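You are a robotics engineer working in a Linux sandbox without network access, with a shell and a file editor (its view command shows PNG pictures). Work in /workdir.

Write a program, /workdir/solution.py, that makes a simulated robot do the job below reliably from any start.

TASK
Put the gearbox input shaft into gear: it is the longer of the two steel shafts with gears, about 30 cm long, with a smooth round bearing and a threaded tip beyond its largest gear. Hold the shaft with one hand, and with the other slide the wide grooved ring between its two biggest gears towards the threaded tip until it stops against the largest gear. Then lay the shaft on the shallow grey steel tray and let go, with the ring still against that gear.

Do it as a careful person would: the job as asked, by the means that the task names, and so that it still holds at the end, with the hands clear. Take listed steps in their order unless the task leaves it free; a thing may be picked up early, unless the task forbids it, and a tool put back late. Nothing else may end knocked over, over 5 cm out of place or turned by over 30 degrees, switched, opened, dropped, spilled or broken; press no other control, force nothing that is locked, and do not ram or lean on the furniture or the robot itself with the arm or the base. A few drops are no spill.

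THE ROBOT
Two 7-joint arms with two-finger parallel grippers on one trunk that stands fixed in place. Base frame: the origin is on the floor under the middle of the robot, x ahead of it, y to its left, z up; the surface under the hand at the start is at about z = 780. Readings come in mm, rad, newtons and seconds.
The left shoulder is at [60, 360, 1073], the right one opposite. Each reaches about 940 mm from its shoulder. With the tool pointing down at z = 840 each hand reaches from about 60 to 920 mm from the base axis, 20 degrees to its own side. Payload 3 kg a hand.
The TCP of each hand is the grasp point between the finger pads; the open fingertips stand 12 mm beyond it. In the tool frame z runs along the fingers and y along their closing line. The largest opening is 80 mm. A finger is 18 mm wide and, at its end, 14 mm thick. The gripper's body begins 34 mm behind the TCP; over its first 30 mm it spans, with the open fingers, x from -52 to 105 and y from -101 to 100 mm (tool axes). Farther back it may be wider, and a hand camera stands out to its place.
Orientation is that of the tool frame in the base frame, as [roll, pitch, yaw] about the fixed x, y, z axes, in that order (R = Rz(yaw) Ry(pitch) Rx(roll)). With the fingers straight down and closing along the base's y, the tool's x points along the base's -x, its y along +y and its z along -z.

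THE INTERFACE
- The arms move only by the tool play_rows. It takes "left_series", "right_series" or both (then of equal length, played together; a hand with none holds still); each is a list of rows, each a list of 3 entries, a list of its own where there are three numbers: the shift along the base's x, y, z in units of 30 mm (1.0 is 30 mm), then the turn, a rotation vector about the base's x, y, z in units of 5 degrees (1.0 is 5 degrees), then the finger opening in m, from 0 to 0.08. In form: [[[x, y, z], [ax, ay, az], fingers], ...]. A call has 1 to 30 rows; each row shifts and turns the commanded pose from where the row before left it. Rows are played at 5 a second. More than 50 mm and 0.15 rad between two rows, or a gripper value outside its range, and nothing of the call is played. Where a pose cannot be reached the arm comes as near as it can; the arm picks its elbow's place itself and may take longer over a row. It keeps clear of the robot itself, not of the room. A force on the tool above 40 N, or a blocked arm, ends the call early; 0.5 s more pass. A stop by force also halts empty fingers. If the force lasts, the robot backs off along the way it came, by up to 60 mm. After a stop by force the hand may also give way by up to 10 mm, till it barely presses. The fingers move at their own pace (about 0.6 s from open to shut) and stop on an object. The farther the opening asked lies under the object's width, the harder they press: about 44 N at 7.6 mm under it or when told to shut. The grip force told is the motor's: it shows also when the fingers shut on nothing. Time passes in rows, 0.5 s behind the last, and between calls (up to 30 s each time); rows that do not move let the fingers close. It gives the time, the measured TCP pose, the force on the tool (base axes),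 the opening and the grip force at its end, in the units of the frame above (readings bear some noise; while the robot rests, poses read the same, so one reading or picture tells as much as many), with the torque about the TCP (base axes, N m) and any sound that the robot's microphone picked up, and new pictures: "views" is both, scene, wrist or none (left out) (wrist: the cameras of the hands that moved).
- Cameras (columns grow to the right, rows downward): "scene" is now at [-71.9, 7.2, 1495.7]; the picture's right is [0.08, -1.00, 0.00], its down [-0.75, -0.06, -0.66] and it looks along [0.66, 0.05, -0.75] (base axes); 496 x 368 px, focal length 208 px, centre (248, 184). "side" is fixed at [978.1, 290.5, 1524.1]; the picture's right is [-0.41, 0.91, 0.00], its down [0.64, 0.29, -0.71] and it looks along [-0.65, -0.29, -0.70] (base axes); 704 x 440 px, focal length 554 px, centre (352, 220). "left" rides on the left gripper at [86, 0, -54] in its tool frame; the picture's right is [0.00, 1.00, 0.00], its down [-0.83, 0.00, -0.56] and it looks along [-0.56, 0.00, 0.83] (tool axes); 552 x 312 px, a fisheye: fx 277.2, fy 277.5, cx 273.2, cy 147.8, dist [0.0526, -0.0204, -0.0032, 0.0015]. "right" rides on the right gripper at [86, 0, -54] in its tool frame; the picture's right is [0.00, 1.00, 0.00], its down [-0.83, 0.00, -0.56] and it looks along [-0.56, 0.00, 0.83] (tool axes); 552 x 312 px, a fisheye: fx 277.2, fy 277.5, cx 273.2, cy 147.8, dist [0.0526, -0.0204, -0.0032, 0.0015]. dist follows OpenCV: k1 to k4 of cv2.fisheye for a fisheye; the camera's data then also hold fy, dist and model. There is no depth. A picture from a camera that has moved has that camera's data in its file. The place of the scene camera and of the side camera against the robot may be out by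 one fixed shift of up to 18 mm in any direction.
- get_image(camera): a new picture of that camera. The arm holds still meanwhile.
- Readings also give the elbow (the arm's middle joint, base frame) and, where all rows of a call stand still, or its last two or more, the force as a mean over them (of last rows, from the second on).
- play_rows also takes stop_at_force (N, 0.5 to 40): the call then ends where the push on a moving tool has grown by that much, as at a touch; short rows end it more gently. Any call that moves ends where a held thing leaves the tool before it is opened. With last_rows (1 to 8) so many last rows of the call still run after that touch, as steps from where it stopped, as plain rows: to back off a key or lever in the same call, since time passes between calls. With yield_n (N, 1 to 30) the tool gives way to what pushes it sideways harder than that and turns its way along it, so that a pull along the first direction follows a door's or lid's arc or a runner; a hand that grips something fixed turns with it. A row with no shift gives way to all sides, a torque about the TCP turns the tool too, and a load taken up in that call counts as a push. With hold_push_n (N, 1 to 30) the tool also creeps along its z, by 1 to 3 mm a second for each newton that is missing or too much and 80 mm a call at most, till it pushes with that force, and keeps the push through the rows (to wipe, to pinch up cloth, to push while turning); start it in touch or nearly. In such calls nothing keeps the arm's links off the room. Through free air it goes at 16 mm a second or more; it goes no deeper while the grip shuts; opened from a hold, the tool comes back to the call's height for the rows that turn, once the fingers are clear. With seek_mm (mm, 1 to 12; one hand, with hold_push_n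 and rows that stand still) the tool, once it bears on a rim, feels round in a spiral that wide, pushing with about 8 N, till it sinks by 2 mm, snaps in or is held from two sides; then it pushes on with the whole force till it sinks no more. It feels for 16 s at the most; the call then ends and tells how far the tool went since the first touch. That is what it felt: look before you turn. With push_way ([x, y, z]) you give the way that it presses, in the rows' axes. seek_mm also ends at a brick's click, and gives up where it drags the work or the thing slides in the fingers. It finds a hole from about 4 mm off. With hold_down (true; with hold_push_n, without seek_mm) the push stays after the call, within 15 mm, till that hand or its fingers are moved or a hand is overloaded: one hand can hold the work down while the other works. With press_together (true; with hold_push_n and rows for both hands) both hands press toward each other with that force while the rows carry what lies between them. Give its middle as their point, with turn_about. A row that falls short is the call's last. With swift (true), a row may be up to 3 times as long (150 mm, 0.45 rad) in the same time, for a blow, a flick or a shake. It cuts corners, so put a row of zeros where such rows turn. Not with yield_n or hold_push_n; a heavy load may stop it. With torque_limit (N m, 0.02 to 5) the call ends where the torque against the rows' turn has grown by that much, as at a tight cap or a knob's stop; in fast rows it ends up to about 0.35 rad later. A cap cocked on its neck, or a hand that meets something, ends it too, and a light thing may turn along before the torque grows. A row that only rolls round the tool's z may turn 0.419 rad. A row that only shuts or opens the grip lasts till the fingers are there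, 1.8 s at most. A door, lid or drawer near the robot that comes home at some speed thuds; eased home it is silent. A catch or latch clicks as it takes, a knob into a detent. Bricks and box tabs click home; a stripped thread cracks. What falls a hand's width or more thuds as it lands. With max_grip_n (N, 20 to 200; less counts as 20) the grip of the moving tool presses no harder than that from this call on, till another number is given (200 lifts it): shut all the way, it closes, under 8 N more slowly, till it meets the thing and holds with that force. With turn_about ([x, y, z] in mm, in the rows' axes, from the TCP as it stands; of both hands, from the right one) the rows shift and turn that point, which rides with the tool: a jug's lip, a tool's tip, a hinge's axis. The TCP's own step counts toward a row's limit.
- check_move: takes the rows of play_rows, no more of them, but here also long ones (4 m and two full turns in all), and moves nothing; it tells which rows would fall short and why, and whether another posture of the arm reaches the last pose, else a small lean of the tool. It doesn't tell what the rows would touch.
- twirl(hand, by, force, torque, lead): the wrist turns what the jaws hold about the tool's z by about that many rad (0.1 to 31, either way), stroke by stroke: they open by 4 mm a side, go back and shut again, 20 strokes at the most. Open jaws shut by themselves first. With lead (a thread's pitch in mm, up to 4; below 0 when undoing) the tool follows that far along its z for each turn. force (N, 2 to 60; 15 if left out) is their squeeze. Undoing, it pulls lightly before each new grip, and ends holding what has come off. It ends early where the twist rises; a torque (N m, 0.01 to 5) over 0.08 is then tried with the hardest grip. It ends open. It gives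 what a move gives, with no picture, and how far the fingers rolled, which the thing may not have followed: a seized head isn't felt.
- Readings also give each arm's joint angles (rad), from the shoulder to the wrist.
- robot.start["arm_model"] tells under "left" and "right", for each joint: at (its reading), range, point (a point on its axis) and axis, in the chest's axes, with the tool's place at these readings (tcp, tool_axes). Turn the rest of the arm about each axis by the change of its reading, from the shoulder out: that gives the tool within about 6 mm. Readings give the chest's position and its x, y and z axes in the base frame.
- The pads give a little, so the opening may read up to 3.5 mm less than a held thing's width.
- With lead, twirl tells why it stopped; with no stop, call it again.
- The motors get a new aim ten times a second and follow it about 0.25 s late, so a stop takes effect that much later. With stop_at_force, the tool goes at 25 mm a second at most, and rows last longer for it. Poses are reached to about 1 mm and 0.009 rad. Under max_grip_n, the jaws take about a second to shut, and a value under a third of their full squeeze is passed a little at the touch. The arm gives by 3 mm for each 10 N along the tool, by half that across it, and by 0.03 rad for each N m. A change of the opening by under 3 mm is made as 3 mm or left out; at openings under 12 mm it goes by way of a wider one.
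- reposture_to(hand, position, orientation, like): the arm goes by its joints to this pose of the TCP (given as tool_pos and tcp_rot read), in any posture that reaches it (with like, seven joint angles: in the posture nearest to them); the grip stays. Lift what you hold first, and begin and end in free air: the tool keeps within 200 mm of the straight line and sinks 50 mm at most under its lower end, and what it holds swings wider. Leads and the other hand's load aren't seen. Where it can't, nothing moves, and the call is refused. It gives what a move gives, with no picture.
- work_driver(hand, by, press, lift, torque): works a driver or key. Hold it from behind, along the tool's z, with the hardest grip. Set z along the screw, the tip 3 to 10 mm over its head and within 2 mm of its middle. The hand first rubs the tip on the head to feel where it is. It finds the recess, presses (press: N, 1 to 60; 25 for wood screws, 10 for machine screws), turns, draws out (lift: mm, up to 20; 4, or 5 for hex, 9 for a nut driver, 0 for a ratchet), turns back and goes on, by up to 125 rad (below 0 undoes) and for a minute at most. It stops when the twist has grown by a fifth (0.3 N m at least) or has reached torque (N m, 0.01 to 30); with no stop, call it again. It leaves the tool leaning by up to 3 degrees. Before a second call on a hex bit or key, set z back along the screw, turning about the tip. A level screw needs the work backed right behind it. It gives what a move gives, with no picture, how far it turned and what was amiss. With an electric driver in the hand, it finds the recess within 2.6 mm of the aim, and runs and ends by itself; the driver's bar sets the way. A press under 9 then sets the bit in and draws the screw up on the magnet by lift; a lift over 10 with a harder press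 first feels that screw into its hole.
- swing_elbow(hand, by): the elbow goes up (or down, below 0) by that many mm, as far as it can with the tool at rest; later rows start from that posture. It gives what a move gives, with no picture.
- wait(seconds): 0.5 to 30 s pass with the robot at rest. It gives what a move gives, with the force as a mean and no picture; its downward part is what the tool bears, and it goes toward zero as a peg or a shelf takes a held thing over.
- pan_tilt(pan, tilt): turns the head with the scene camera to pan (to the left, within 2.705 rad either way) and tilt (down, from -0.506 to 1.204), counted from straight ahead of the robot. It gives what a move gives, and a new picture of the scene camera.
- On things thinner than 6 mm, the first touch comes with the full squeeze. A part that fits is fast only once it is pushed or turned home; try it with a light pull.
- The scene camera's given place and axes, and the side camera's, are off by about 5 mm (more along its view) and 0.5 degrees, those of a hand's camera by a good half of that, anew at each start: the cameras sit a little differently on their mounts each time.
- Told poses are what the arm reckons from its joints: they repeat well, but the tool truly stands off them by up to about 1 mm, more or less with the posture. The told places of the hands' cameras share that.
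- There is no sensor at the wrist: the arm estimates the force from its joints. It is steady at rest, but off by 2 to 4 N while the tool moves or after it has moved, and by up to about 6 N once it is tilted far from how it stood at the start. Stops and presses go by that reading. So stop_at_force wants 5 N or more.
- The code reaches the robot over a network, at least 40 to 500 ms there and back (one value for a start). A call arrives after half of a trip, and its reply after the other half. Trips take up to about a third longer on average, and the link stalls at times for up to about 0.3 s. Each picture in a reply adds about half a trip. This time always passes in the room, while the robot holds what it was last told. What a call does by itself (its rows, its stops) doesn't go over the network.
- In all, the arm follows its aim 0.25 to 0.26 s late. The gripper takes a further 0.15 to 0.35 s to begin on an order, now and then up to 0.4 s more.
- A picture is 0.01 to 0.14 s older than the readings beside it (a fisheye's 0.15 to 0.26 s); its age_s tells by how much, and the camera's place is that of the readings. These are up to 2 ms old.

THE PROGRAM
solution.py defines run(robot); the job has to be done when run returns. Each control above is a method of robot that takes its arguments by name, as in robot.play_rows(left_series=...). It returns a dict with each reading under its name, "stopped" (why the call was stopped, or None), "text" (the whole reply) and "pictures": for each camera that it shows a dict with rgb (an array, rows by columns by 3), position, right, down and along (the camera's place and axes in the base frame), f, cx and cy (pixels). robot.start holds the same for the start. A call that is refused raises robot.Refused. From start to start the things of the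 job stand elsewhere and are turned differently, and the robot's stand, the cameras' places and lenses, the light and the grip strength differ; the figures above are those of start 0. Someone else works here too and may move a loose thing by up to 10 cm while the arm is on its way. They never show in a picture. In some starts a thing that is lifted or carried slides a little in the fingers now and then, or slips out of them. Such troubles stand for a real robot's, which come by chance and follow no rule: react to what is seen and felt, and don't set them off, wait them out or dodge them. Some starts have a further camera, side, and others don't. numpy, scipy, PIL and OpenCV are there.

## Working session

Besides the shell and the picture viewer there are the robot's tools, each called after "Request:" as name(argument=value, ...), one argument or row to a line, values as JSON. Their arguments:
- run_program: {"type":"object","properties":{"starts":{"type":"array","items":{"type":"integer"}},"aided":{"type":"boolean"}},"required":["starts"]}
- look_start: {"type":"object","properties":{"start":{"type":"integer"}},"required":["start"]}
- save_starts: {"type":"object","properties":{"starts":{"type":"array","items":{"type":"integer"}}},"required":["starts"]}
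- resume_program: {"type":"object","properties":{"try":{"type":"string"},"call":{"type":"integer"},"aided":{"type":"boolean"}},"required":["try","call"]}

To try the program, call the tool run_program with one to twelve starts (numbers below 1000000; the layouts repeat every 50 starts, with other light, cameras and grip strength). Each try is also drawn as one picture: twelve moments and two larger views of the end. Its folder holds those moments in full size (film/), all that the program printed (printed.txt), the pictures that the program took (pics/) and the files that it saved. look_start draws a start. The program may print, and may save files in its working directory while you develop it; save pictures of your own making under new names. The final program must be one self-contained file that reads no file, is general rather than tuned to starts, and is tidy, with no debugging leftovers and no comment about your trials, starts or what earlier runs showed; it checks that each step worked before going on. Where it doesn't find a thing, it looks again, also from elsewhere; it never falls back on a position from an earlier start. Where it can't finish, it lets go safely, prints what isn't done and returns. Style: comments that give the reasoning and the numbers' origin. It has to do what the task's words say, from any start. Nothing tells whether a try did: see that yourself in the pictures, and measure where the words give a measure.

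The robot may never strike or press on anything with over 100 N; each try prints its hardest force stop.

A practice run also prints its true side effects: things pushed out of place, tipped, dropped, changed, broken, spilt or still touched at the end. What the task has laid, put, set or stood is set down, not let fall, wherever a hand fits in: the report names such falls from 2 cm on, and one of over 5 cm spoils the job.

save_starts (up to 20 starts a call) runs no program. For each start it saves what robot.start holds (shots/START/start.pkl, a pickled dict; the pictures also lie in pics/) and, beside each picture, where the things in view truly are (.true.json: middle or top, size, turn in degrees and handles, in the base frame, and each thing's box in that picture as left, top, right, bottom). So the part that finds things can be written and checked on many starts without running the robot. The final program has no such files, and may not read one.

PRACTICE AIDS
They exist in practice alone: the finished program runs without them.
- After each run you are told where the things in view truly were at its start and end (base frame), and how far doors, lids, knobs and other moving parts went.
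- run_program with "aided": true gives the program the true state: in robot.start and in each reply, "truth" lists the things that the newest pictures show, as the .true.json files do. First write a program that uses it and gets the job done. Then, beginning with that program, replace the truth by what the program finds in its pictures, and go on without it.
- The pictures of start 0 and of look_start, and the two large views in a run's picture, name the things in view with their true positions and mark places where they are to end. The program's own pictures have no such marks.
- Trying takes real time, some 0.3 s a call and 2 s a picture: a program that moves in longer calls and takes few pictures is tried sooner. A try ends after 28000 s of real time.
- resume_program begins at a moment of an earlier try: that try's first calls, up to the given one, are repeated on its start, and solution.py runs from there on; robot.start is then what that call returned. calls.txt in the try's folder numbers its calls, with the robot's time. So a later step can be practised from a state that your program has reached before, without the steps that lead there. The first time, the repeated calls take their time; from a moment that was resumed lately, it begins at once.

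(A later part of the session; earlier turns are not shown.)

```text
start 6: the program ran to its end; ended at 99 s after 33 calls; force stops 1, the hardest at 40 N; side effects: none; picture: runs/010_start6/film.png
truly, at the start (base frame, mm): input shaft middle [540.0, -203.0, 815.0], turned -90.0 degrees; synchro sleeve middle [496.0, -203.0, 820.0], slid to 0.0 (shut -5.0, open 5.0); steel parts tray middle [679.0, 161.0, 794.0], turned 59.0 degrees; spacer collar middle [442.0, -201.0, 827.0], turned -90.0 degrees; ball bearing middle [454.0, -202.0, 826.0], turned -90.0 degrees; fourth gear middle [474.0, -202.0, 823.0], turned to 0.5 degrees (shut 0.0, open 360.0); third gear middle [516.0, -203.0, 818.0], turned to 0.2 degrees (shut 0.0, open 360.0); flange bolt middle [903.0, 84.0, 786.0], turned 5.0 degrees
truly, at the end (base frame, mm): input shaft middle [548.0, -176.0, 815.0], turned -84.0 degrees; synchro sleeve middle [505.0, -170.0, 820.0], slid to 0.0 (shut -5.0, open 5.0); steel parts tray middle [762.0, 159.0, 794.0], turned 60.0 degrees; third gear middle [524.0, -173.0, 818.0], turned to 0.7 degrees (shut 0.0, open 360.0); fourth gear middle [483.0, -167.0, 823.0], turned to 1.2 degrees (shut 0.0, open 360.0); ball bearing middle [463.0, -165.0, 826.0], turned -84.0 degrees; spacer collar middle [452.0, -163.0, 827.0], turned -84.0 degrees; soft-faced mallet middle [857.0, -99.0, 795.0], turned -131.0 degrees; flange bolt middle [903.0, 84.0, 786.0], turned 5.0 degrees
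truly, parts that move: synchro sleeve slides from -5 (shut) to 5 (open) mm: 0 at the start, 0 to 0 on the way, 0 at the end; fourth gear turns from 0 (shut) to 360 (open) degrees: 0.5 at the start, -1.6 to 1.6 on the way, 1.2 at the end; third gear turns from 0 (shut) to 360 (open) degrees: 0.2 at the start, -0.4 to 2.3 on the way, 0.7 at the end
] F [-0.5, -0.1, 0.5] T [0.02, -0.12, 0.31] w 80.0 0.1 None ['stops so far: 1, the hardest at 40 N']
Rup right t 68.0 err [-0.6  0.7  0.4] 0.26 F [-0.1, -2.5, -1.6] T [0.38, 0.06, 0.07] w 80.0 0.0 j7 -1.552 ['stops so far: 1, the hardest at 40 N']
   TRUTH  [([505.0, -170.0, 820.0], [-0.98, 0.14, 0.12], 0.0), ([679.0, 161.0, 794.0], 59.0, None)]
Rlook right t 70.1 err [-0.5  1.1  0.9] 0.24 F [-1.6, -1.8, -0.8] T [0.27, -0.1, 0.01] w 80.0 0.1 j7 -1.456 ['stops so far: 1, the hardest at 40 N']
   TRUTH  [([505.0, -170.0, 820.0], [-0.98, 0.14, 0.12], 0.0), ([679.0, 161.0, 794.0], 59.0, None)]
raise left t 72.1 err [-0.4  0.8 -3.9] 0.41 F [-0.3, -0.7, 0.3] T [0.11, 0.02, -0.02] w 0.0 31.2 j7 -0.51 ['stops so far: 1, the hardest at 40 N']
carry left t 77.2 err [-1.3  0.2 -4.2] 0.39 F [1.2, 1.9, 1.2] T [-0.14, 0.11, 0.06] w 0.0 30.7 j7 -1.628 ['stops so far: 1, the hardest at 40 N']
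   TRUTH  [([505.0, -170.0, 820.0], [-0.98, 0.14, 0.12], 0.0), ([679.0, 161.0, 794.0], 59.0, None)]
Rlook2 right t 79.3 err [-0.4  1.6  1.1] 0.24 F [-1.8, 0.4, -1.3] T [-0.09, -0.17, 0.07] w 80.0 0.2 j7 -1.464 ['stops so far: 1, the hardest at 40 N']
   TRUTH  [([505.0, -170.0, 820.0], [-0.98, 0.14, 0.12], 0.0), ([679.0, 161.0, 794.0], 59.0, None)]
lower left t 84.6 err [-1.4  0.4  0.3] 0.37 F [-5.2, 3.5, 12.1] T [-0.09, 0.01, 0.2] w 0.0 30.5 j7 -1.6 ['stops so far: 1, the hardest at 40 N']
   TRUTH  [([505.0, -170.0, 820.0], [-0.98, 0.14, 0.12], 0.0), ([762.0, 159.0, 794.0], 60.0, None)]
grip left t 87.9 [685.7, 175.0, 820.4] F [-0.7, 2.2, 1.8] T [-0.09, -0.02, 0.18] w 79.8 0.1 None ['stops so far: 1, the hardest at 40 N']
   TRUTH  [([505.0, -170.0, 820.0], [-0.98, 0.14, 0.12], 0.0), ([762.0, 159.0, 794.0], 60.0, None)]
off left t 91.5 err [-1.7  0.7 -4.9] 0.28 F [-0.4, 0.4, 0.3] T [0.1, -0.12, -0.15] w 79.8 0.1 j7 -1.634 ['stops so far: 1, the hardest at 40 N']
   TRUTH  [([505.0, -170.0, 820.0], [-0.98, 0.14, 0.12], 0.0), ([762.0, 159.0, 794.0], 60.0, None)]
Raway right t 94.0 err [-0.4  0.9  0.5] 0.43 F [-1.1, -0.7, 0.3] T [0.04, -0.06, 0.08] w 80.0 0.0 j7 -1.377 ['stops so far: 1, the hardest at 40 N']
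final left t 98.2 err [ 17.1  52.8 -14.6] 13.46 F [-0.5, 1.4, -1.4] T [0.02, 0.05, -0.09] w 79.8 0.1 j7 0.051 ['left hand out of reach, approached as far as the arm can: row 13 (row 13: the arm is stretched; short by 26.0 mm and 0.105 rad)', 'stops so far: 1, the hardest at 40 N']
   TRUTH  [([505.0, -170.0, 820.0], [-0.98, 0.14, 0.12], 0.0), ([762.0, 159.0, 794.0], 60.0, None)]

start 7: the program ran to its end; ended at 110 s after 38 calls; force stops 0; side effects: none; picture: runs/010_start7/film.png
truly, at the start (base frame, mm): input shaft middle [490.0, -103.0, 815.0], turned -90.0 degrees; synchro sleeve middle [446.0, -103.0, 820.0], slid to 0.0 (shut -5.0, open 5.0); steel parts tray middle [567.0, 262.0, 794.0], turned -99.0 degrees; third gear middle [466.0, -103.0, 818.0], turned to 0.2 degrees (shut 0.0, open 360.0); fourth gear middle [424.0, -102.0, 823.0], turned to 0.5 degrees (shut 0.0, open 360.0); ball bearing middle [404.0, -102.0, 826.0], turned -90.0 degrees; spacer collar middle [392.0, -101.0, 827.0], turned -90.0 degrees; flange bolt middle [853.0, 184.0, 786.0], turned 5.0 degrees; flange bolt middle [891.0, 217.0, 786.0], turned -30.0 degrees; flange bolt middle [887.0, 159.0, 786.0], turned 70.0 degrees; flange bolt middle [919.0, 194.0, 786.0], turned 20.0 degrees; soft-faced mallet middle [807.0, 1.0, 795.0], turned -131.0 degrees
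truly, at the end (base frame, mm): input shaft middle [560.0, 239.0, 822.0], turned 171.0 degrees; synchro sleeve middle [567.0, 282.0, 823.0], slid to 0.0 (shut -5.0, open 5.0); steel parts tray middle [568.0, 270.0, 794.0], turned -99.0 degrees; third gear middle [564.0, 262.0, 822.0], turned to -2.9 degrees (shut 0.0, open 360.0); fourth gear middle [571.0, 304.0, 823.0], turned to -3.4 degrees (shut 0.0, open 360.0); ball bearing middle [574.0, 324.0, 823.0], turned 171.0 degrees; spacer collar middle [576.0, 336.0, 823.0], turned 171.0 degrees; flange bolt middle [853.0, 184.0, 786.0], turned 5.0 degrees; wire brush middle [685.0, 590.0, 800.0], turned -86.0 degrees; swarf chip middle [671.0, -37.0, 783.0], turned -50.0 degrees; long shift fork middle [871.0, 426.0, 807.0], turned -4.0 degrees; flange bolt middle [887.0, 159.0, 786.0], turned 70.0 degrees; flange bolt middle [919.0, 194.0, 786.0], turned 20.0 degrees; swarf chip middle [672.0, -65.0, 783.0], turned -42.0 degrees; swarf chip middle [700.0, -61.0, 783.0], turned 87.0 degrees; swarf chip middle [672.0, -91.0, 783.0], turned -51.0 degrees
truly, parts that move: synchro sleeve slides from -5 (shut) to 5 (open) mm: 0 at the start, 0 to 0.1 on the way, 0 at the end; third gear turns from 0 (shut) to 360 (open) degrees: 0.2 at the start, -2.9 to 0.6 on the way, -2.9 at the end; fourth gear turns from 0 (shut) to 360 (open) degrees: 0.5 at the start, -3.4 to 1.1 on the way, -3.4 at the end
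.4 0.0 j7 -1.454 []
   TRUTH  [([516.0, -86.0, 834.0], [-0.18, 0.96, 0.22], 0.1), ([567.0, 262.0, 794.0], -99.0, None)]
raise left t 76.2 err [-1.9  0.  -0.9] 0.32 F [0.3, -0.2, -19.8] T [0.42, 0.1, -0.06] w 79.0 31.8 j7 -0.422 []
carry left t 82.3 err [-1.7 -0.7 -0.5] 0.12 F [-1.0, -0.9, -17.3] T [0.46, -0.21, -0.13] w 79.0 31.6 j7 -1.436 []
   TRUTH  [([567.0, 277.0, 858.0], [0.15, 0.96, 0.25], 0.0), ([567.0, 265.0, 794.0], -99.0, None)]
Rlook2 right t 84.6 err [ 0.1 -0.4  0.5] 0.13 F [0.5, 0.6, 0.8] T [-0.01, -0.02, 0.07] w 79.4 0.0 j7 -1.241 []
   TRUTH  [([568.0, 276.0, 858.0], [0.15, 0.96, 0.25], 0.0), ([567.0, 265.0, 794.0], -99.0, None)]
carry left t 86.2 err [-1.6 -1.  -1. ] 0.28 F [-0.7, -2.3, -18.3] T [0.49, -0.06, 0.0] w 79.0 32.7 j7 -1.445 []
   TRUTH  [([568.0, 279.0, 857.0], [0.15, 0.96, 0.25], 0.0), ([568.0, 267.0, 794.0], -99.0, None)]
carry left t 87.8 err [-0.8 -1.1 -0.8] 0.12 F [-1.0, -1.8, -19.0] T [0.56, 0.01, 0.02] w 79.0 32.0 j7 -1.445 []
   TRUTH  [([569.0, 282.0, 857.0], [0.15, 0.96, 0.25], 0.0), ([568.0, 270.0, 794.0], -99.0, None)]
lower left t 91.9 err [-1.7 -0.7 11.3] 0.58 F [-0.6, -0.1, -15.2] T [0.34, -0.03, -0.02] w 79.0 32.6 j7 -1.422 ["stopped in row 15 (left hand): the force on the tool changed by as much as was asked; the commanded pose now lies on the row's line, as far along as the tool got"]
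   TRUTH  [([568.0, 281.0, 823.0], [0.16, 0.99, 0.01], -0.0), ([568.0, 270.0, 794.0], -99.0, None)]
settle left t 93.6 err [0.4 0.2 1.8] 0.44 F [0.6, 2.4, -11.8] T [-0.01, 0.01, 0.09] w 79.0 32.2 j7 -1.414 []
settle left t 95.0 err [0.4 0.1 3.7] 0.45 F [-0.9, 1.0, -6.4] T [0.0, 0.06, 0.08] w 79.0 31.9 j7 -1.414 []
settle left t 96.4 err [0.4 0.1 5.7] 0.42 F [-1.4, 1.3, -0.2] T [-0.01, 0.07, 0.06] w 79.0 31.7 j7 -1.415 []
grip left t 99.0 [567.2, 282.9, 831.4] F [0.7, 0.7, -0.2] T [-0.01, 0.02, -0.13] w 80.0 0.0 None []
   TRUTH  [([567.0, 282.0, 823.0], [0.16, 0.99, 0.01], 0.0), ([568.0, 270.0, 794.0], -99.0, None)]
off left t 102.9 err [-0.2 -0.4 -0.9] 0.4 F [-0.2, 1.8, -2.1] T [-0.01, 0.13, -0.11] w 80.0 0.0 j7 -1.475 []
   TRUTH  [([567.0, 282.0, 823.0], [0.16, 0.99, 0.01], 0.0), ([568.0, 270.0, 794.0], -99.0, None)]
Raway right t 105.5 err [-0.3 -0.6  0.7] 0.23 F [0.0, 1.7, 0.0] T [-0.17, 0.15, 0.05] w 79.4 0.1 j7 -1.37 []
final left t 109.5 err [ 0.1 -0.7 -0.5] 0.6 F [1.0, 0.0, -2.5] T [0.09, 0.24, 0.03] w 80.0 0.1 j7 0.059 []
   TRUTH  [([567.0, 282.0, 823.0], [0.16, 0.99, 0.01], 0.0), ([568.0, 270.0, 794.0], -99.0, None)]

start 8: the program ran to its end; ended at 100 s after 38 calls; force stops 0; side effects: parts tray was pushed out of place; picture: runs/010_start8/film.png
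truly, at the start (base frame, mm): input shaft middle [540.0, -153.0, 815.0], turned -90.0 degrees; synchro sleeve middle [496.0, -153.0, 820.0], slid to 0.0 (shut -5.0, open 5.0); steel parts tray middle [577.0, 191.0, 794.0], turned 23.0 degrees; fourth gear middle [474.0, -152.0, 823.0], turned to 0.5 degrees (shut 0.0, open 360.0); ball bearing middle [454.0, -152.0, 826.0], turned -90.0 degrees; spacer collar middle [442.0, -151.0, 827.0], turned -90.0 degrees; third gear middle [516.0, -153.0, 818.0], turned to 0.2 degrees (shut 0.0, open 360.0); flange bolt middle [903.0, 134.0, 786.0], turned 5.0 degrees; flange bolt middle [941.0, 167.0, 786.0], turned -30.0 degrees; flange bolt middle [937.0, 109.0, 786.0], turned 70.0 degrees; soft-faced mallet middle [857.0, -49.0, 795.0], turned -131.0 degrees; flange bolt middle [969.0, 144.0, 786.0], turned 20.0 degrees; wire brush middle [735.0, 540.0, 800.0], turned -86.0 degrees
truly, at the end (base frame, mm): input shaft middle [611.0, 410.0, 822.0], turned -97.0 degrees; synchro sleeve middle [655.0, 404.0, 823.0], slid to -0.1 (shut -5.0, open 5.0); steel parts tray middle [645.0, 384.0, 794.0], turned -36.0 degrees; third gear middle [635.0, 407.0, 822.0], turned to -14.6 degrees (shut 0.0, open 360.0); fourth gear middle [677.0, 402.0, 823.0], turned to -2.7 degrees (shut 0.0, open 360.0); ball bearing middle [697.0, 399.0, 823.0], turned -97.0 degrees; spacer collar middle [709.0, 398.0, 823.0], turned -97.0 degrees; wire brush middle [735.0, 541.0, 800.0], turned -83.0 degrees; long shift fork middle [921.0, 376.0, 807.0], turned -4.0 degrees; inspection plate middle [845.0, 600.0, 783.0], turned -90.0 degrees; flange bolt middle [903.0, 134.0, 786.0], turned 5.0 degrees; flange bolt middle [941.0, 167.0,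 786.0], turned -30.0 degrees; steel wear plate middle [1010.0, 430.0, 782.0], turned -90.0 degrees; flange bolt middle [937.0, 109.0, 786.0], turned 70.0 degrees; flange bolt middle [969.0, 144.0, 786.0], turned 20.0 degrees
truly, parts that move: synchro sleeve slides from -5 (shut) to 5 (open) mm: 0 at the start, -0.1 to 0.1 on the way, -0.1 at the end; fourth gear turns from 0 (shut) to 360 (open) degrees: 0.5 at the start, -2.7 to 1.4 on the way, -2.7 at the end; third gear turns from 0 (shut) to 360 (open) degrees: 0.2 at the start, -14.6 to 1.7 on the way, -14.6 at the end
1.471 []
   TRUTH  [([569.0, -83.0, 833.0], [-0.17, 0.96, 0.22], 0.0), ([577.0, 191.0, 794.0], 23.0, None)]
raise left t 71.0 err [ 0.8 -0.5  0.4] 0.29 F [0.5, 0.5, -18.5] T [0.04, -0.09, 0.03] w 78.9 37.3 j7 -0.515 []
carry left t 76.0 err [1.2 0.8 0.3] 0.42 F [-0.3, 1.6, -18.0] T [-0.14, -0.18, -0.2] w 79.0 37.3 j7 -2.211 []
   TRUTH  [([596.0, 199.0, 858.0], [0.85, 0.37, 0.37], 0.1), ([581.0, 260.0, 794.0], 3.0, None)]
Rlook2 right t 77.7 err [-0.5  0.3  0.1] 0.29 F [-2.1, 2.1, 0.4] T [-0.07, -0.13, 0.0] w 80.0 0.1 j7 -1.377 []
   TRUTH  [([596.0, 199.0, 857.0], [0.85, 0.37, 0.37], 0.1), ([581.0, 260.0, 794.0], 3.0, None)]
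carry left t 79.9 err [ 0.5 -0.1  0.6] 0.24 F [-0.1, 1.7, -16.7] T [-0.23, -0.2, 0.04] w 78.9 37.5 j7 -2.66 []
   TRUTH  [([601.0, 261.0, 858.0], [0.92, 0.05, 0.39], 0.1), ([602.0, 328.0, 794.0], -16.0, None)]
carry left t 82.0 err [0.4 0.2 0.8] 0.42 F [-0.6, 1.2, -16.7] T [-0.27, -0.19, 0.01] w 78.9 36.7 j7 -3.093 []
   TRUTH  [([621.0, 322.0, 857.0], [0.9, -0.25, 0.35], 0.1), ([644.0, 381.0, 794.0], -35.0, None)]
lower left t 84.1 err [ 0.6  0.6 41.9] 0.24 F [-1.2, 0.2, -16.6] T [-0.07, -0.26, 0.01] w 79.0 36.9 j7 -3.081 ["stopped in row 7 (left hand): the force on the tool changed by as much as was asked; the commanded pose now lies on the row's line, as far along as the tool got"]
   TRUTH  [([621.0, 323.0, 848.0], [0.92, -0.26, 0.29], 0.1), ([646.0, 383.0, 794.0], -36.0, None)]
settle left t 85.5 err [ 0.3 -0.5  2. ] 0.23 F [-0.5, -0.3, -10.2] T [-0.19, -0.11, 0.02] w 78.9 36.9 j7 -3.072 []
settle left t 86.7 err [ 0.5 -0.8  3.8] 0.45 F [0.1, 0.1, -4.5] T [-0.11, -0.02, -0.02] w 78.9 37.0 j7 -3.07 []
settle left t 87.9 err [ 0.5 -1.   5.4] 0.35 F [3.0, 0.4, -2.4] T [-0.12, -0.03, 0.0] w 78.9 37.0 j7 -3.068 []
grip left t 90.8 [618.5, 324.3, 863.2] F [1.4, 3.5, -0.1] T [-0.09, -0.18, -0.03] w 80.0 0.0 None []
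   TRUTH  [([621.0, 323.0, 847.0], [0.93, -0.25, 0.26], 0.0), ([646.0, 383.0, 794.0], -36.0, None)]
off left t 94.4 err [-0.2 -0.6 -0.6] 0.09 F [-1.3, 1.5, -1.2] T [-0.17, -0.22, -0.15] w 80.0 0.1 j7 -3.163 []
   TRUTH  [([655.0, 404.0, 823.0], [0.99, -0.12, 0.0], -0.1), ([645.0, 384.0, 794.0], -36.0, None)]
Raway right t 96.5 err [-1.1  0.   0.4] 0.27 F [-0.4, 1.0, 2.0] T [-0.16, -0.11, 0.05] w 80.0 0.0 j7 -1.408 []
final left t 100.3 err [-0.8 -0.7 -0.7] 0.29 F [-0.9, 1.1, 1.5] T [-0.13, -0.21, -0.15] w 80.0 0.1 j7 -1.208 []
   TRUTH  [([655.0, 404.0, 823.0], [0.99, -0.12, 0.0], -0.1), ([645.0, 384.0, 794.0], -36.0, None)]

start 9: the program crashed; ended at 16 s after 7 calls; force stops 0; side effects: none; picture: runs/010_start9/film.png
truly, at the start (base frame, mm): input shaft middle [590.0, -203.0, 815.0], turned -90.0 degrees; synchro sleeve middle [546.0, -202.0, 820.0], slid to 0.0 (shut -5.0, open 5.0); steel parts tray middle [735.0, 189.0, 794.0], turned -107.0 degrees; spacer collar middle [492.0, -201.0, 827.0], turned -90.0 degrees; ball bearing middle [504.0, -202.0, 826.0], turned -90.0 degrees; fourth gear middle [524.0, -202.0, 823.0], turned to 0.5 degrees (shut 0.0, open 360.0); third gear middle [566.0, -203.0, 818.0], turned to 0.2 degrees (shut 0.0, open 360.0)
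truly, at the end (base frame, mm): input shaft middle [590.0, -203.0, 815.0], turned -90.0 degrees; synchro sleeve middle [546.0, -202.0, 820.0], slid to 0.0 (shut -5.0, open 5.0); steel parts tray middle [735.0, 189.0, 794.0], turned -107.0 degrees; third gear middle [566.0, -203.0, 818.0], turned to 0.2 degrees (shut 0.0, open 360.0); fourth gear middle [524.0, -202.0, 823.0], turned to 0.5 degrees (shut 0.0, open 360.0); ball bearing middle [504.0, -202.0, 826.0], turned -90.0 degrees; spacer collar middle [492.0, -201.0, 827.0], turned -90.0 degrees; soft-faced mallet middle [907.0, -99.0, 795.0], turned -131.0 degrees
truly, parts that move: synchro sleeve slides from -5 (shut) to 5 (open) mm: 0 at the start, 0 to 0 on the way, 0 at the end; fourth gear turns from 0 (shut) to 360 (open) degrees: 0.5 at the start, 0.5 to 0.5 on the way, 0.5 at the end; third gear turns from 0 (shut) to 360 (open) degrees: 0.2 at the start, 0.2 to 0.2 on the way, 0.2 at the end
   TRUTH  [([546.0, -202.0, 820.0], [-0.99, 0.02, 0.12], 0.0), ([735.0, 189.0, 794.0], -107.0, None)]
surveyL left t 2.2 err [-0.5  0.1 -0.2] 0.2 F [1.1, -0.8, -0.2] T [0.05, 0.16, -0.25] w 79.9 0.1 j7 0.229 []
surveyR right t 3.8 err [-0.1  0.1  0. ] 0.25 F [1.0, -1.5, -1.1] T [0.26, 0.15, -0.02] w 79.9 0.1 j7 0.199 []
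   TRUTH  [([546.0, -202.0, 820.0], [-0.99, 0.02, 0.12], 0.0), ([735.0, 189.0, 794.0], -107.0, None)]
lookR right t 7.4 err [ 0.2 -0.7  0.6] 0.24 F [-0.1, -0.7, -1.1] T [0.15, 0.02, 0.04] w 79.9 0.1 j7 -0.939 []
   TRUTH  [([546.0, -202.0, 820.0], [-0.99, 0.02, 0.12], 0.0), ([735.0, 189.0, 794.0], -107.0, None)]
park right t 10.2 err [ 0.6 -1.   0.5] 0.26 F [-0.3, -1.4, 0.7] T [0.33, 0.12, -0.05] w 79.9 0.1 j7 -1.751 []
lookL left t 13.9 err [-0.8 -0.4 -0.6] 0.37 F [-1.5, 0.9, 1.0] T [-0.13, -0.02, -0.23] w 79.9 0.0 j7 -0.672 []
   TRUTH  [([546.0, -202.0, 820.0], [-0.99, 0.02, 0.12], 0.0), ([735.0, 189.0, 794.0], -107.0, None)]
lookL2 left t 15.9 err [12.5 18.9 -3.8] 54.84 F [0.4, 0.6, -1.0] T [-0.06, 0.03, -0.16] w 79.9 0.1 j7 -0.122 ['left hand out of reach, approached as far as the arm can: row 6 (row 6: the arm is stretched; short by 3.0 mm and 0.105 rad)']
   TRUTH  [([546.0, -202.0, 820.0], [-0.99, 0.02, 0.12], 0.0), ([735.0, 189.0, 794.0], -107.0, None)]
Traceback (most recent call last):
  File "solution.py", line 106, in run
    go(b,L,c-a*27+up*90,psi,tilt,tag='over',views='both'); state(b)
    ~~^^^^^^^^^^^^^^^^^^^^^^^^^^^^^^^^^^^^^^^^^^^^^^^^^^^
  File "solution.py", line 78, in go
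    res=b.note(b.r.play_rows(**{h+'_series':rows[i:i+30]},**kk),tag)
               ~~~~~~~~~~~~~^^^^^^^^^^^^^^^^^^^^^^^^^^^^^^^^^^^
Refused: row 1 steps farther than a row can; nothing moved

start 10: the program ran to its end; ended at 101 s after 37 calls; force stops 0; side effects: none; picture: runs/010_start10/film.png
truly, at the start (base frame, mm): input shaft middle [540.0, -103.0, 815.0], turned -90.0 degrees; synchro sleeve middle [496.0, -103.0, 820.0], slid to 0.0 (shut -5.0, open 5.0); steel parts tray middle [571.0, 287.0, 794.0], turned 27.0 degrees; third gear middle [516.0, -103.0, 818.0], turned to 0.2 degrees (shut 0.0, open 360.0); fourth gear middle [474.0, -102.0, 823.0], turned to 0.5 degrees (shut 0.0, open 360.0); ball bearing middle [454.0, -102.0, 826.0], turned -90.0 degrees; spacer collar middle [442.0, -101.0, 827.0], turned -90.0 degrees; wire brush middle [735.0, 590.0, 800.0], turned -86.0 degrees
truly, at the end (base frame, mm): input shaft middle [556.0, 281.0, 822.0], turned 117.0 degrees; synchro sleeve middle [595.0, 301.0, 823.0], slid to -0.0 (shut -5.0, open 5.0); steel parts tray middle [587.0, 296.0, 794.0], turned 27.0 degrees; third gear middle [578.0, 292.0, 822.0], turned to -0.5 degrees (shut 0.0, open 360.0); fourth gear middle [615.0, 311.0, 823.0], turned to -0.2 degrees (shut 0.0, open 360.0); ball bearing middle [633.0, 320.0, 823.0], turned 117.0 degrees; spacer collar middle [644.0, 326.0, 823.0], turned 117.0 degrees; wire brush middle [735.0, 590.0, 800.0], turned -86.0 degrees; flange bolt middle [903.0, 184.0, 786.0], turned 5.0 degrees; flange bolt middle [941.0, 217.0, 786.0], turned -30.0 degrees; long shift fork middle [921.0, 426.0, 807.0], turned -4.0 degrees; flange bolt middle [937.0, 159.0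, 786.0], turned 70.0 degrees; flange bolt middle [969.0, 194.0, 786.0], turned 20.0 degrees; soft-faced mallet middle [857.0, 1.0, 795.0], turned -131.0 degrees
truly, parts that move: synchro sleeve slides from -5 (shut) to 5 (open) mm: 0 at the start, 0 to 0.1 on the way, -0 at the end; third gear turns from 0 (shut) to 360 (open) degrees: 0.2 at the start, -0.5 to 0.9 on the way, -0.5 at the end; fourth gear turns from 0 (shut) to 360 (open) degrees: 0.5 at the start, -0.2 to 1 on the way, -0.2 at the end
0], 27.0, None)]
Rlook right t 69.2 err [ 0.1 -1.   1.1] 0.22 F [-0.5, -0.5, -0.4] T [0.09, -0.01, 0.04] w 79.9 0.0 j7 -1.471 []
   TRUTH  [([568.0, -84.0, 833.0], [-0.17, 0.96, 0.22], 0.0), ([571.0, 287.0, 794.0], 27.0, None)]
raise left t 71.1 err [-1.2 -0.8 -1.5] 0.17 F [0.5, 0.2, -19.3] T [0.18, 0.15, -0.01] w 79.1 33.1 j7 -0.48 []
carry left t 77.3 err [-0.9  0.6 -1. ] 0.23 F [0.1, -0.7, -20.1] T [0.1, -0.21, 0.11] w 79.1 33.3 j7 -2.313 []
   TRUTH  [([586.0, 296.0, 858.0], [0.86, 0.44, 0.26], 0.0), ([576.0, 291.0, 794.0], 27.0, None)]
Rlook2 right t 79.6 err [-0.1 -0.2  0.7] 0.22 F [0.0, 1.1, -0.5] T [-0.07, -0.03, 0.19] w 79.9 0.1 j7 -1.203 []
   TRUTH  [([586.0, 295.0, 858.0], [0.86, 0.44, 0.26], 0.0), ([576.0, 291.0, 794.0], 27.0, None)]
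carry left t 81.0 err [-1.   0.1 -1. ] 0.23 F [-0.7, -0.5, -19.7] T [0.3, -0.23, -0.02] w 79.1 33.0 j7 -2.32 []
   TRUTH  [([591.0, 299.0, 858.0], [0.86, 0.44, 0.26], 0.0), ([581.0, 293.0, 794.0], 27.0, None)]
carry left t 82.3 err [-0.8 -0.1 -1. ] 0.23 F [-1.4, -0.6, -18.5] T [0.28, -0.38, 0.01] w 79.1 32.7 j7 -2.321 []
   TRUTH  [([596.0, 301.0, 858.0], [0.86, 0.44, 0.26], 0.0), ([586.0, 296.0, 794.0], 27.0, None)]
lower left t 85.9 err [-1.   0.5 11.3] 0.94 F [-0.4, 0.4, -12.0] T [0.09, 0.01, -0.01] w 79.1 33.3 j7 -2.283 ["stopped in row 14 (left hand): the force on the tool changed by as much as was asked; the commanded pose now lies on the row's line, as far along as the tool got"]
   TRUTH  [([596.0, 301.0, 823.0], [0.89, 0.46, 0.01], 0.0), ([587.0, 296.0, 794.0], 27.0, None)]
settle left t 87.2 err [-0.1 -0.3  2. ] 0.16 F [-0.2, -0.3, -5.2] T [0.09, 0.15, 0.04] w 79.1 32.5 j7 -2.276 []
settle left t 88.4 err [ 0.  -0.3  4. ] 0.16 F [-0.5, -0.5, 0.9] T [0.13, 0.14, 0.05] w 79.1 32.9 j7 -2.276 []
grip left t 91.3 [594.0, 300.6, 831.3] F [-0.4, -0.3, -0.8] T [0.04, -0.06, -0.01] w 79.9 0.1 None []
   TRUTH  [([595.0, 301.0, 823.0], [0.89, 0.45, 0.01], 0.0), ([587.0, 296.0, 794.0], 27.0, None)]
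off left t 94.8 err [-0.9 -0.9 -0.2] 1.1 F [0.9, -1.6, -2.9] T [0.28, 0.07, 0.03] w 79.9 0.1 j7 -2.361 []
   TRUTH  [([595.0, 301.0, 823.0], [0.89, 0.45, 0.01], -0.0), ([587.0, 296.0, 794.0], 27.0, None)]
Raway right t 97.4 err [-0.7 -0.5  0.4] 0.42 F [-1.9, -0.2, -1.3] T [0.05, -0.11, 0.05] w 79.9 0.2 j7 -1.398 []
final left t 101.2 err [-0.4 -1.6  0.6] 0.94 F [-1.0, -0.2, -2.1] T [0.25, 0.07, 0.12] w 79.9 0.1 j7 -0.56 []
   TRUTH  [([595.0, 301.0, 823.0], [0.89, 0.45, 0.01], -0.0), ([587.0, 296.0, 794.0], 27.0, None)]

start 11: the program ran to its end; ended at 87 s after 33 calls; force stops 0; side effects: none; picture: runs/010_start11/film.png
truly, at the start (base frame, mm): input shaft middle [490.0, -203.0, 815.0], turned -90.0 degrees; synchro sleeve middle [446.0, -203.0, 820.0], slid to 0.0 (shut -5.0, open 5.0); steel parts tray middle [565.0, 160.0, 794.0], turned 47.0 degrees; third gear middle [466.0, -203.0, 818.0], turned to 0.2 degrees (shut 0.0, open 360.0); fourth gear middle [424.0, -202.0, 823.0], turned to 0.5 degrees (shut 0.0, open 360.0); ball bearing middle [404.0, -202.0, 826.0], turned -90.0 degrees; spacer collar middle [392.0, -201.0, 827.0], turned -90.0 degrees; flange bolt middle [853.0, 84.0, 786.0], turned 5.0 degrees; flange bolt middle [891.0, 117.0, 786.0], turned -30.0 degrees; flange bolt middle [887.0, 59.0, 786.0], turned 70.0 degrees; flange bolt middle [918.0, 94.0, 786.0], turned 20.0 degrees; dark oily rag middle [895.0, -325.0, 791.0], its own corners [[877.0, -307.0, 780.0], [857.0, -366.0, 799.0], [860.0, -370.0, 789.0], [970.0, -300.0, 782.0]], 45% lying open; long shift fork middle [871.0, 326.0, 807.0], turned -4.0 degrees; soft-faced mallet middle [807.0, -99.0, 795.0], turned -131.0 degrees; wire brush middle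 [685.0, 490.0, 800.0], turned -86.0 degrees
truly, at the end (base frame, mm): input shaft middle [548.0, 79.0, 822.0], turned 146.0 degrees; synchro sleeve middle [573.0, 116.0, 823.0], slid to -0.0 (shut -5.0, open 5.0); steel parts tray middle [566.0, 157.0, 794.0], turned 46.0 degrees; third gear middle [562.0, 100.0, 822.0], turned to 5.2 degrees (shut 0.0, open 360.0); fourth gear middle [585.0, 134.0, 823.0], turned to 9.7 degrees (shut 0.0, open 360.0); ball bearing middle [596.0, 151.0, 823.0], turned 146.0 degrees; spacer collar middle [603.0, 161.0, 823.0], turned 146.0 degrees; flange bolt middle [853.0, 84.0, 786.0], turned 5.0 degrees; flange bolt middle [891.0, 117.0, 786.0], turned -30.0 degrees; flange bolt middle [887.0, 59.0, 786.0], turned 70.0 degrees; soft-faced mallet middle [807.0, -99.0, 795.0], turned -131.0 degrees; flange bolt middle [918.0, 94.0, 786.0], turned 20.0 degrees; long shift fork middle [871.0, 326.0, 807.0], turned -4.0 degrees; wire brush middle [685.0, 490.0, 800.0], turned -86.0 degrees
truly, parts that move: synchro sleeve slides from -5 (shut) to 5 (open) mm: 0 at the start, -0.1 to 0.1 on the way, -0 at the end; third gear turns from 0 (shut) to 360 (open) degrees: 0.2 at the start, 0.2 to 7.3 on the way, 5.2 at the end; fourth gear turns from 0 (shut) to 360 (open) degrees: 0.5 at the start, 0.5 to 13.8 on the way, 9.7 at the end
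-73.0, 832.0], [-0.17, 0.96, 0.21], 0.1), ([565.0, 160.0, 794.0], 47.0, None)]
relax left t 60.0 err [ 0.5 -0.6  0.9] 0.26 F [-0.5, -0.6, -15.7] T [-0.16, -0.11, 0.09] w 78.8 41.4 j7 -0.438 []
    R [546.5, -249.4, 841.6] [0.1, -0.9, 0.0]
grip right t 62.4 [546.7, -249.3, 841.1] F [0.0, -0.8, -0.1] T [0.07, -0.1, 0.05] w 79.6 0.1 None []
Rup right t 64.8 err [-0.1  0.4  1.7] 0.37 F [1.4, -0.6, -0.9] T [0.07, 0.15, 0.01] w 79.6 0.0 j7 -1.515 []
   TRUTH  [([518.0, -84.0, 832.0], [-0.17, 0.96, 0.21], 0.1), ([565.0, 160.0, 794.0], 47.0, None)]
Rlook right t 66.7 err [0.  0.5 1.3] 0.26 F [1.3, 0.1, -0.5] T [-0.08, 0.15, 0.08] w 79.6 0.1 j7 -1.445 []
   TRUTH  [([518.0, -84.0, 832.0], [-0.17, 0.96, 0.21], 0.1), ([565.0, 160.0, 794.0], 47.0, None)]
raise left t 68.6 err [ 0.8 -0.5  0.5] 0.29 F [-0.3, -1.3, -18.9] T [-0.06, -0.05, -0.08] w 78.8 40.9 j7 -0.449 []
carry left t 72.3 err [ -7.2 -40.8   1.8] 8.19 F [-1.2, -1.7, -0.4] T [0.16, -0.11, -0.23] w 0.0 31.6 j7 -1.576 ['stopped in row 16 (left hand): the held thing left the tool; the commanded pose is now the measured one']
   TRUTH  [([571.0, 118.0, 822.0], [0.54, 0.84, 0.0], -0.1), ([564.0, 159.0, 794.0], 47.0, None)]
Rlook2 right t 73.8 err [-0.2  0.4  0.9] 0.26 F [-0.4, -0.6, 0.2] T [0.09, -0.12, 0.03] w 79.6 0.0 j7 -1.414 []
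   TRUTH  [([571.0, 118.0, 822.0], [0.54, 0.84, 0.0], -0.1), ([564.0, 159.0, 794.0], 47.0, None)]
lower left t 75.6 err [ -6.2 -37.3  53.8] 0.71 F [-4.5, -2.0, 3.2] T [0.13, -0.41, -0.2] w 0.0 31.7 j7 -1.709 ["stopped in row 6 (left hand): the force on the tool changed by as much as was asked; the commanded pose now lies on the row's line, as far along as the tool got"]
   TRUTH  [([571.0, 117.0, 823.0], [0.54, 0.84, 0.01], -0.0), ([564.0, 158.0, 794.0], 47.0, None)]
grip left t 77.9 [568.9, 133.6, 872.2] F [-2.6, -1.8, -0.3] T [0.09, -0.27, -0.24] w 80.0 0.2 None []
   TRUTH  [([573.0, 116.0, 823.0], [0.56, 0.83, 0.02], -0.0), ([566.0, 157.0, 794.0], 46.0, None)]
off left t 81.4 err [-1.1 -1.  -2. ] 0.7 F [-1.9, -1.1, -1.0] T [-0.06, -0.19, -0.22] w 80.0 0.1 j7 -1.777 []
   TRUTH  [([573.0, 116.0, 823.0], [0.56, 0.83, 0.02], -0.0), ([566.0, 157.0, 794.0], 46.0, None)]
Raway right t 83.2 err [-0.1  0.3  0.7] 0.29 F [0.3, 0.7, -0.6] T [-0.11, 0.02, -0.05] w 79.6 0.1 j7 -1.372 []
final left t 87.0 err [-1.1 -0.8 -2.2] 0.65 F [-2.3, 1.0, -1.0] T [-0.12, 0.05, -0.27] w 80.0 0.0 j7 -0.11 []
   TRUTH  [([573.0, 116.0, 823.0], [0.56, 0.83, 0.02], -0.0), ([566.0, 157.0, 794.0], 46.0, None)]

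start 12: the program crashed; ended at 85 s after 30 calls; force stops 0; side effects: parts tray was pushed out of place; picture: runs/010_start12/film.png
truly, at the start (base frame, mm): input shaft middle [540.0, -203.0, 815.0], turned -90.0 degrees; synchro sleeve middle [496.0, -203.0, 820.0], slid to 0.0 (shut -5.0, open 5.0); steel parts tray middle [667.0, 165.0, 794.0], turned -36.0 degrees; spacer collar middle [442.0, -201.0, 827.0], turned -90.0 degrees; ball bearing middle [454.0, -202.0, 826.0], turned -90.0 degrees; fourth gear middle [474.0, -202.0, 823.0], turned to 0.5 degrees (shut 0.0, open 360.0); third gear middle [516.0, -203.0, 818.0], turned to 0.2 degrees (shut 0.0, open 360.0); flange bolt middle [903.0, 84.0, 786.0], turned 5.0 degrees
truly, at the end (base frame, mm): input shaft middle [685.0, 172.0, 823.0], turned 167.0 degrees; synchro sleeve middle [695.0, 214.0, 823.0], slid to -0.0 (shut -5.0, open 5.0); steel parts tray middle [681.0, 225.0, 794.0], turned -14.0 degrees; third gear middle [691.0, 195.0, 823.0], turned to -5.7 degrees (shut 0.0, open 360.0); fourth gear middle [700.0, 236.0, 822.0], turned to -7.8 degrees (shut 0.0, open 360.0); ball bearing middle [705.0, 256.0, 822.0], turned 167.0 degrees; spacer collar middle [707.0, 268.0, 822.0], turned 167.0 degrees; flange bolt middle [903.0, 84.0, 786.0], turned 5.0 degrees; wire brush middle [735.0, 490.0, 800.0], turned -86.0 degrees; long shift fork middle [921.0, 326.0, 807.0], turned -4.0 degrees; flange bolt middle [941.0, 117.0, 786.0], turned -30.0 degrees; flange bolt middle [937.0, 59.0, 786.0], turned 70.0 degrees; flange bolt middle [968.0, 94.0, 786.0], turned 20.0 degrees; soft-faced mallet middle [870.0, -86.0, 795.0], turned -140.0 degrees; inspection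 plate middle [845.0, 550.0, 783.0], turned -90.0 degrees; dark oily rag middle [945.0, -325.0, 791.0], its own corners [[927.0, -307.0, 780.0], [907.0, -366.0, 799.0], [910.0, -370.0, 789.0], [1020.0, -300.0, 782.0]], 45% lying open
truly, parts that move: synchro sleeve slides from -5 (shut) to 5 (open) mm: 0 at the start, 0 to 0.1 on the way, -0 at the end; fourth gear turns from 0 (shut) to 360 (open) degrees: 0.5 at the start, -7.8 to 1.8 on the way, -7.8 at the end; third gear turns from 0 (shut) to 360 (open) degrees: 0.2 at the start, -5.7 to 3.1 on the way, -5.7 at the end
48.1, 835.8] [0.2, 0.8, 0.4]
   TRUTH  [([567.0, -71.0, 834.0], [-0.17, 0.96, 0.22], 0.1), ([667.0, 165.0, 794.0], -36.0, None)]
relax left t 63.8 err [0.7 0.8 0. ] 0.23 F [0.7, 2.4, -16.2] T [-0.18, 0.17, 0.1] w 78.9 42.2 j7 -0.522 []
    R [596.6, -248.1, 835.8] [0.2, 0.1, -0.2]
grip right t 66.3 [596.7, -248.0, 835.3] F [-0.6, 0.6, -0.9] T [-0.04, 0.02, 0.08] w 79.8 0.1 None []
Rup right t 68.8 err [-0.5  1.3  0.6] 0.23 F [-0.2, -0.3, -1.3] T [-0.02, -0.01, -0.12] w 79.8 0.1 j7 -1.548 []
   TRUTH  [([569.0, -82.0, 833.0], [-0.17, 0.96, 0.22], 0.1), ([667.0, 165.0, 794.0], -36.0, None)]
Rlook right t 71.0 err [-1.1  1.3 -0.4] 0.47 F [-0.9, 0.0, -0.2] T [0.11, -0.17, 0.1] w 79.8 0.0 j7 -1.459 []
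   TRUTH  [([569.0, -82.0, 833.0], [-0.17, 0.96, 0.22], 0.0), ([667.0, 165.0, 794.0], -36.0, None)]
raise left t 73.1 err [1.  0.9 0.1] 0.23 F [3.3, 0.6, -19.4] T [0.09, 0.37, -0.02] w 78.9 42.1 j7 -0.531 []
carry left t 78.0 err [1.9 0.5 0.1] 0.23 F [1.7, 2.3, -16.9] T [-0.09, 0.24, 0.12] w 78.9 41.8 j7 -0.271 []
   TRUTH  [([653.0, 177.0, 857.0], [-0.76, 0.55, 0.35], 0.1), ([684.0, 232.0, 794.0], -16.0, None)]
Rlook2 right t 80.0 err [-0.7  0.8 -0.1] 0.15 F [-0.3, -0.1, -0.7] T [0.15, -0.11, -0.04] w 79.8 0.1 j7 -1.464 []
   TRUTH  [([653.0, 177.0, 857.0], [-0.76, 0.55, 0.35], 0.1), ([684.0, 232.0, 794.0], -16.0, None)]
carry left t 84.4 err [-24.4 -31.    0.9] 91.11 F [0.2, 0.8, -0.6] T [0.01, -0.01, 0.07] w 0.0 30.8 j7 -1.424 ['stopped in row 18 (left hand): the held thing left the tool; the commanded pose is now the measured one']
   TRUTH  [([695.0, 214.0, 823.0], [0.22, 0.97, -0.01], -0.0), ([681.0, 225.0, 794.0], -14.0, None)]
Traceback (most recent call last):
  File "solution.py", line 134, in run
    go(b,L,P,tpsi,0,step=15,turn=4,tag='carry',views='both'); state(b)
    ~~^^^^^^^^^^^^^^^^^^^^^^^^^^^^^^^^^^^^^^^^^^^^^^^^^^^^^^
  File "solution.py", line 78, in go
    res=b.note(b.r.play_rows(**{h+'_series':rows[i:i+30]},**kk),tag)
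               ~~~~~~~~~~~~~^^^^^^^^^^^^^^^^^^^^^^^^^^^^^^^^^^^
Refused: row 1 steps farther than a row can; nothing moved
```

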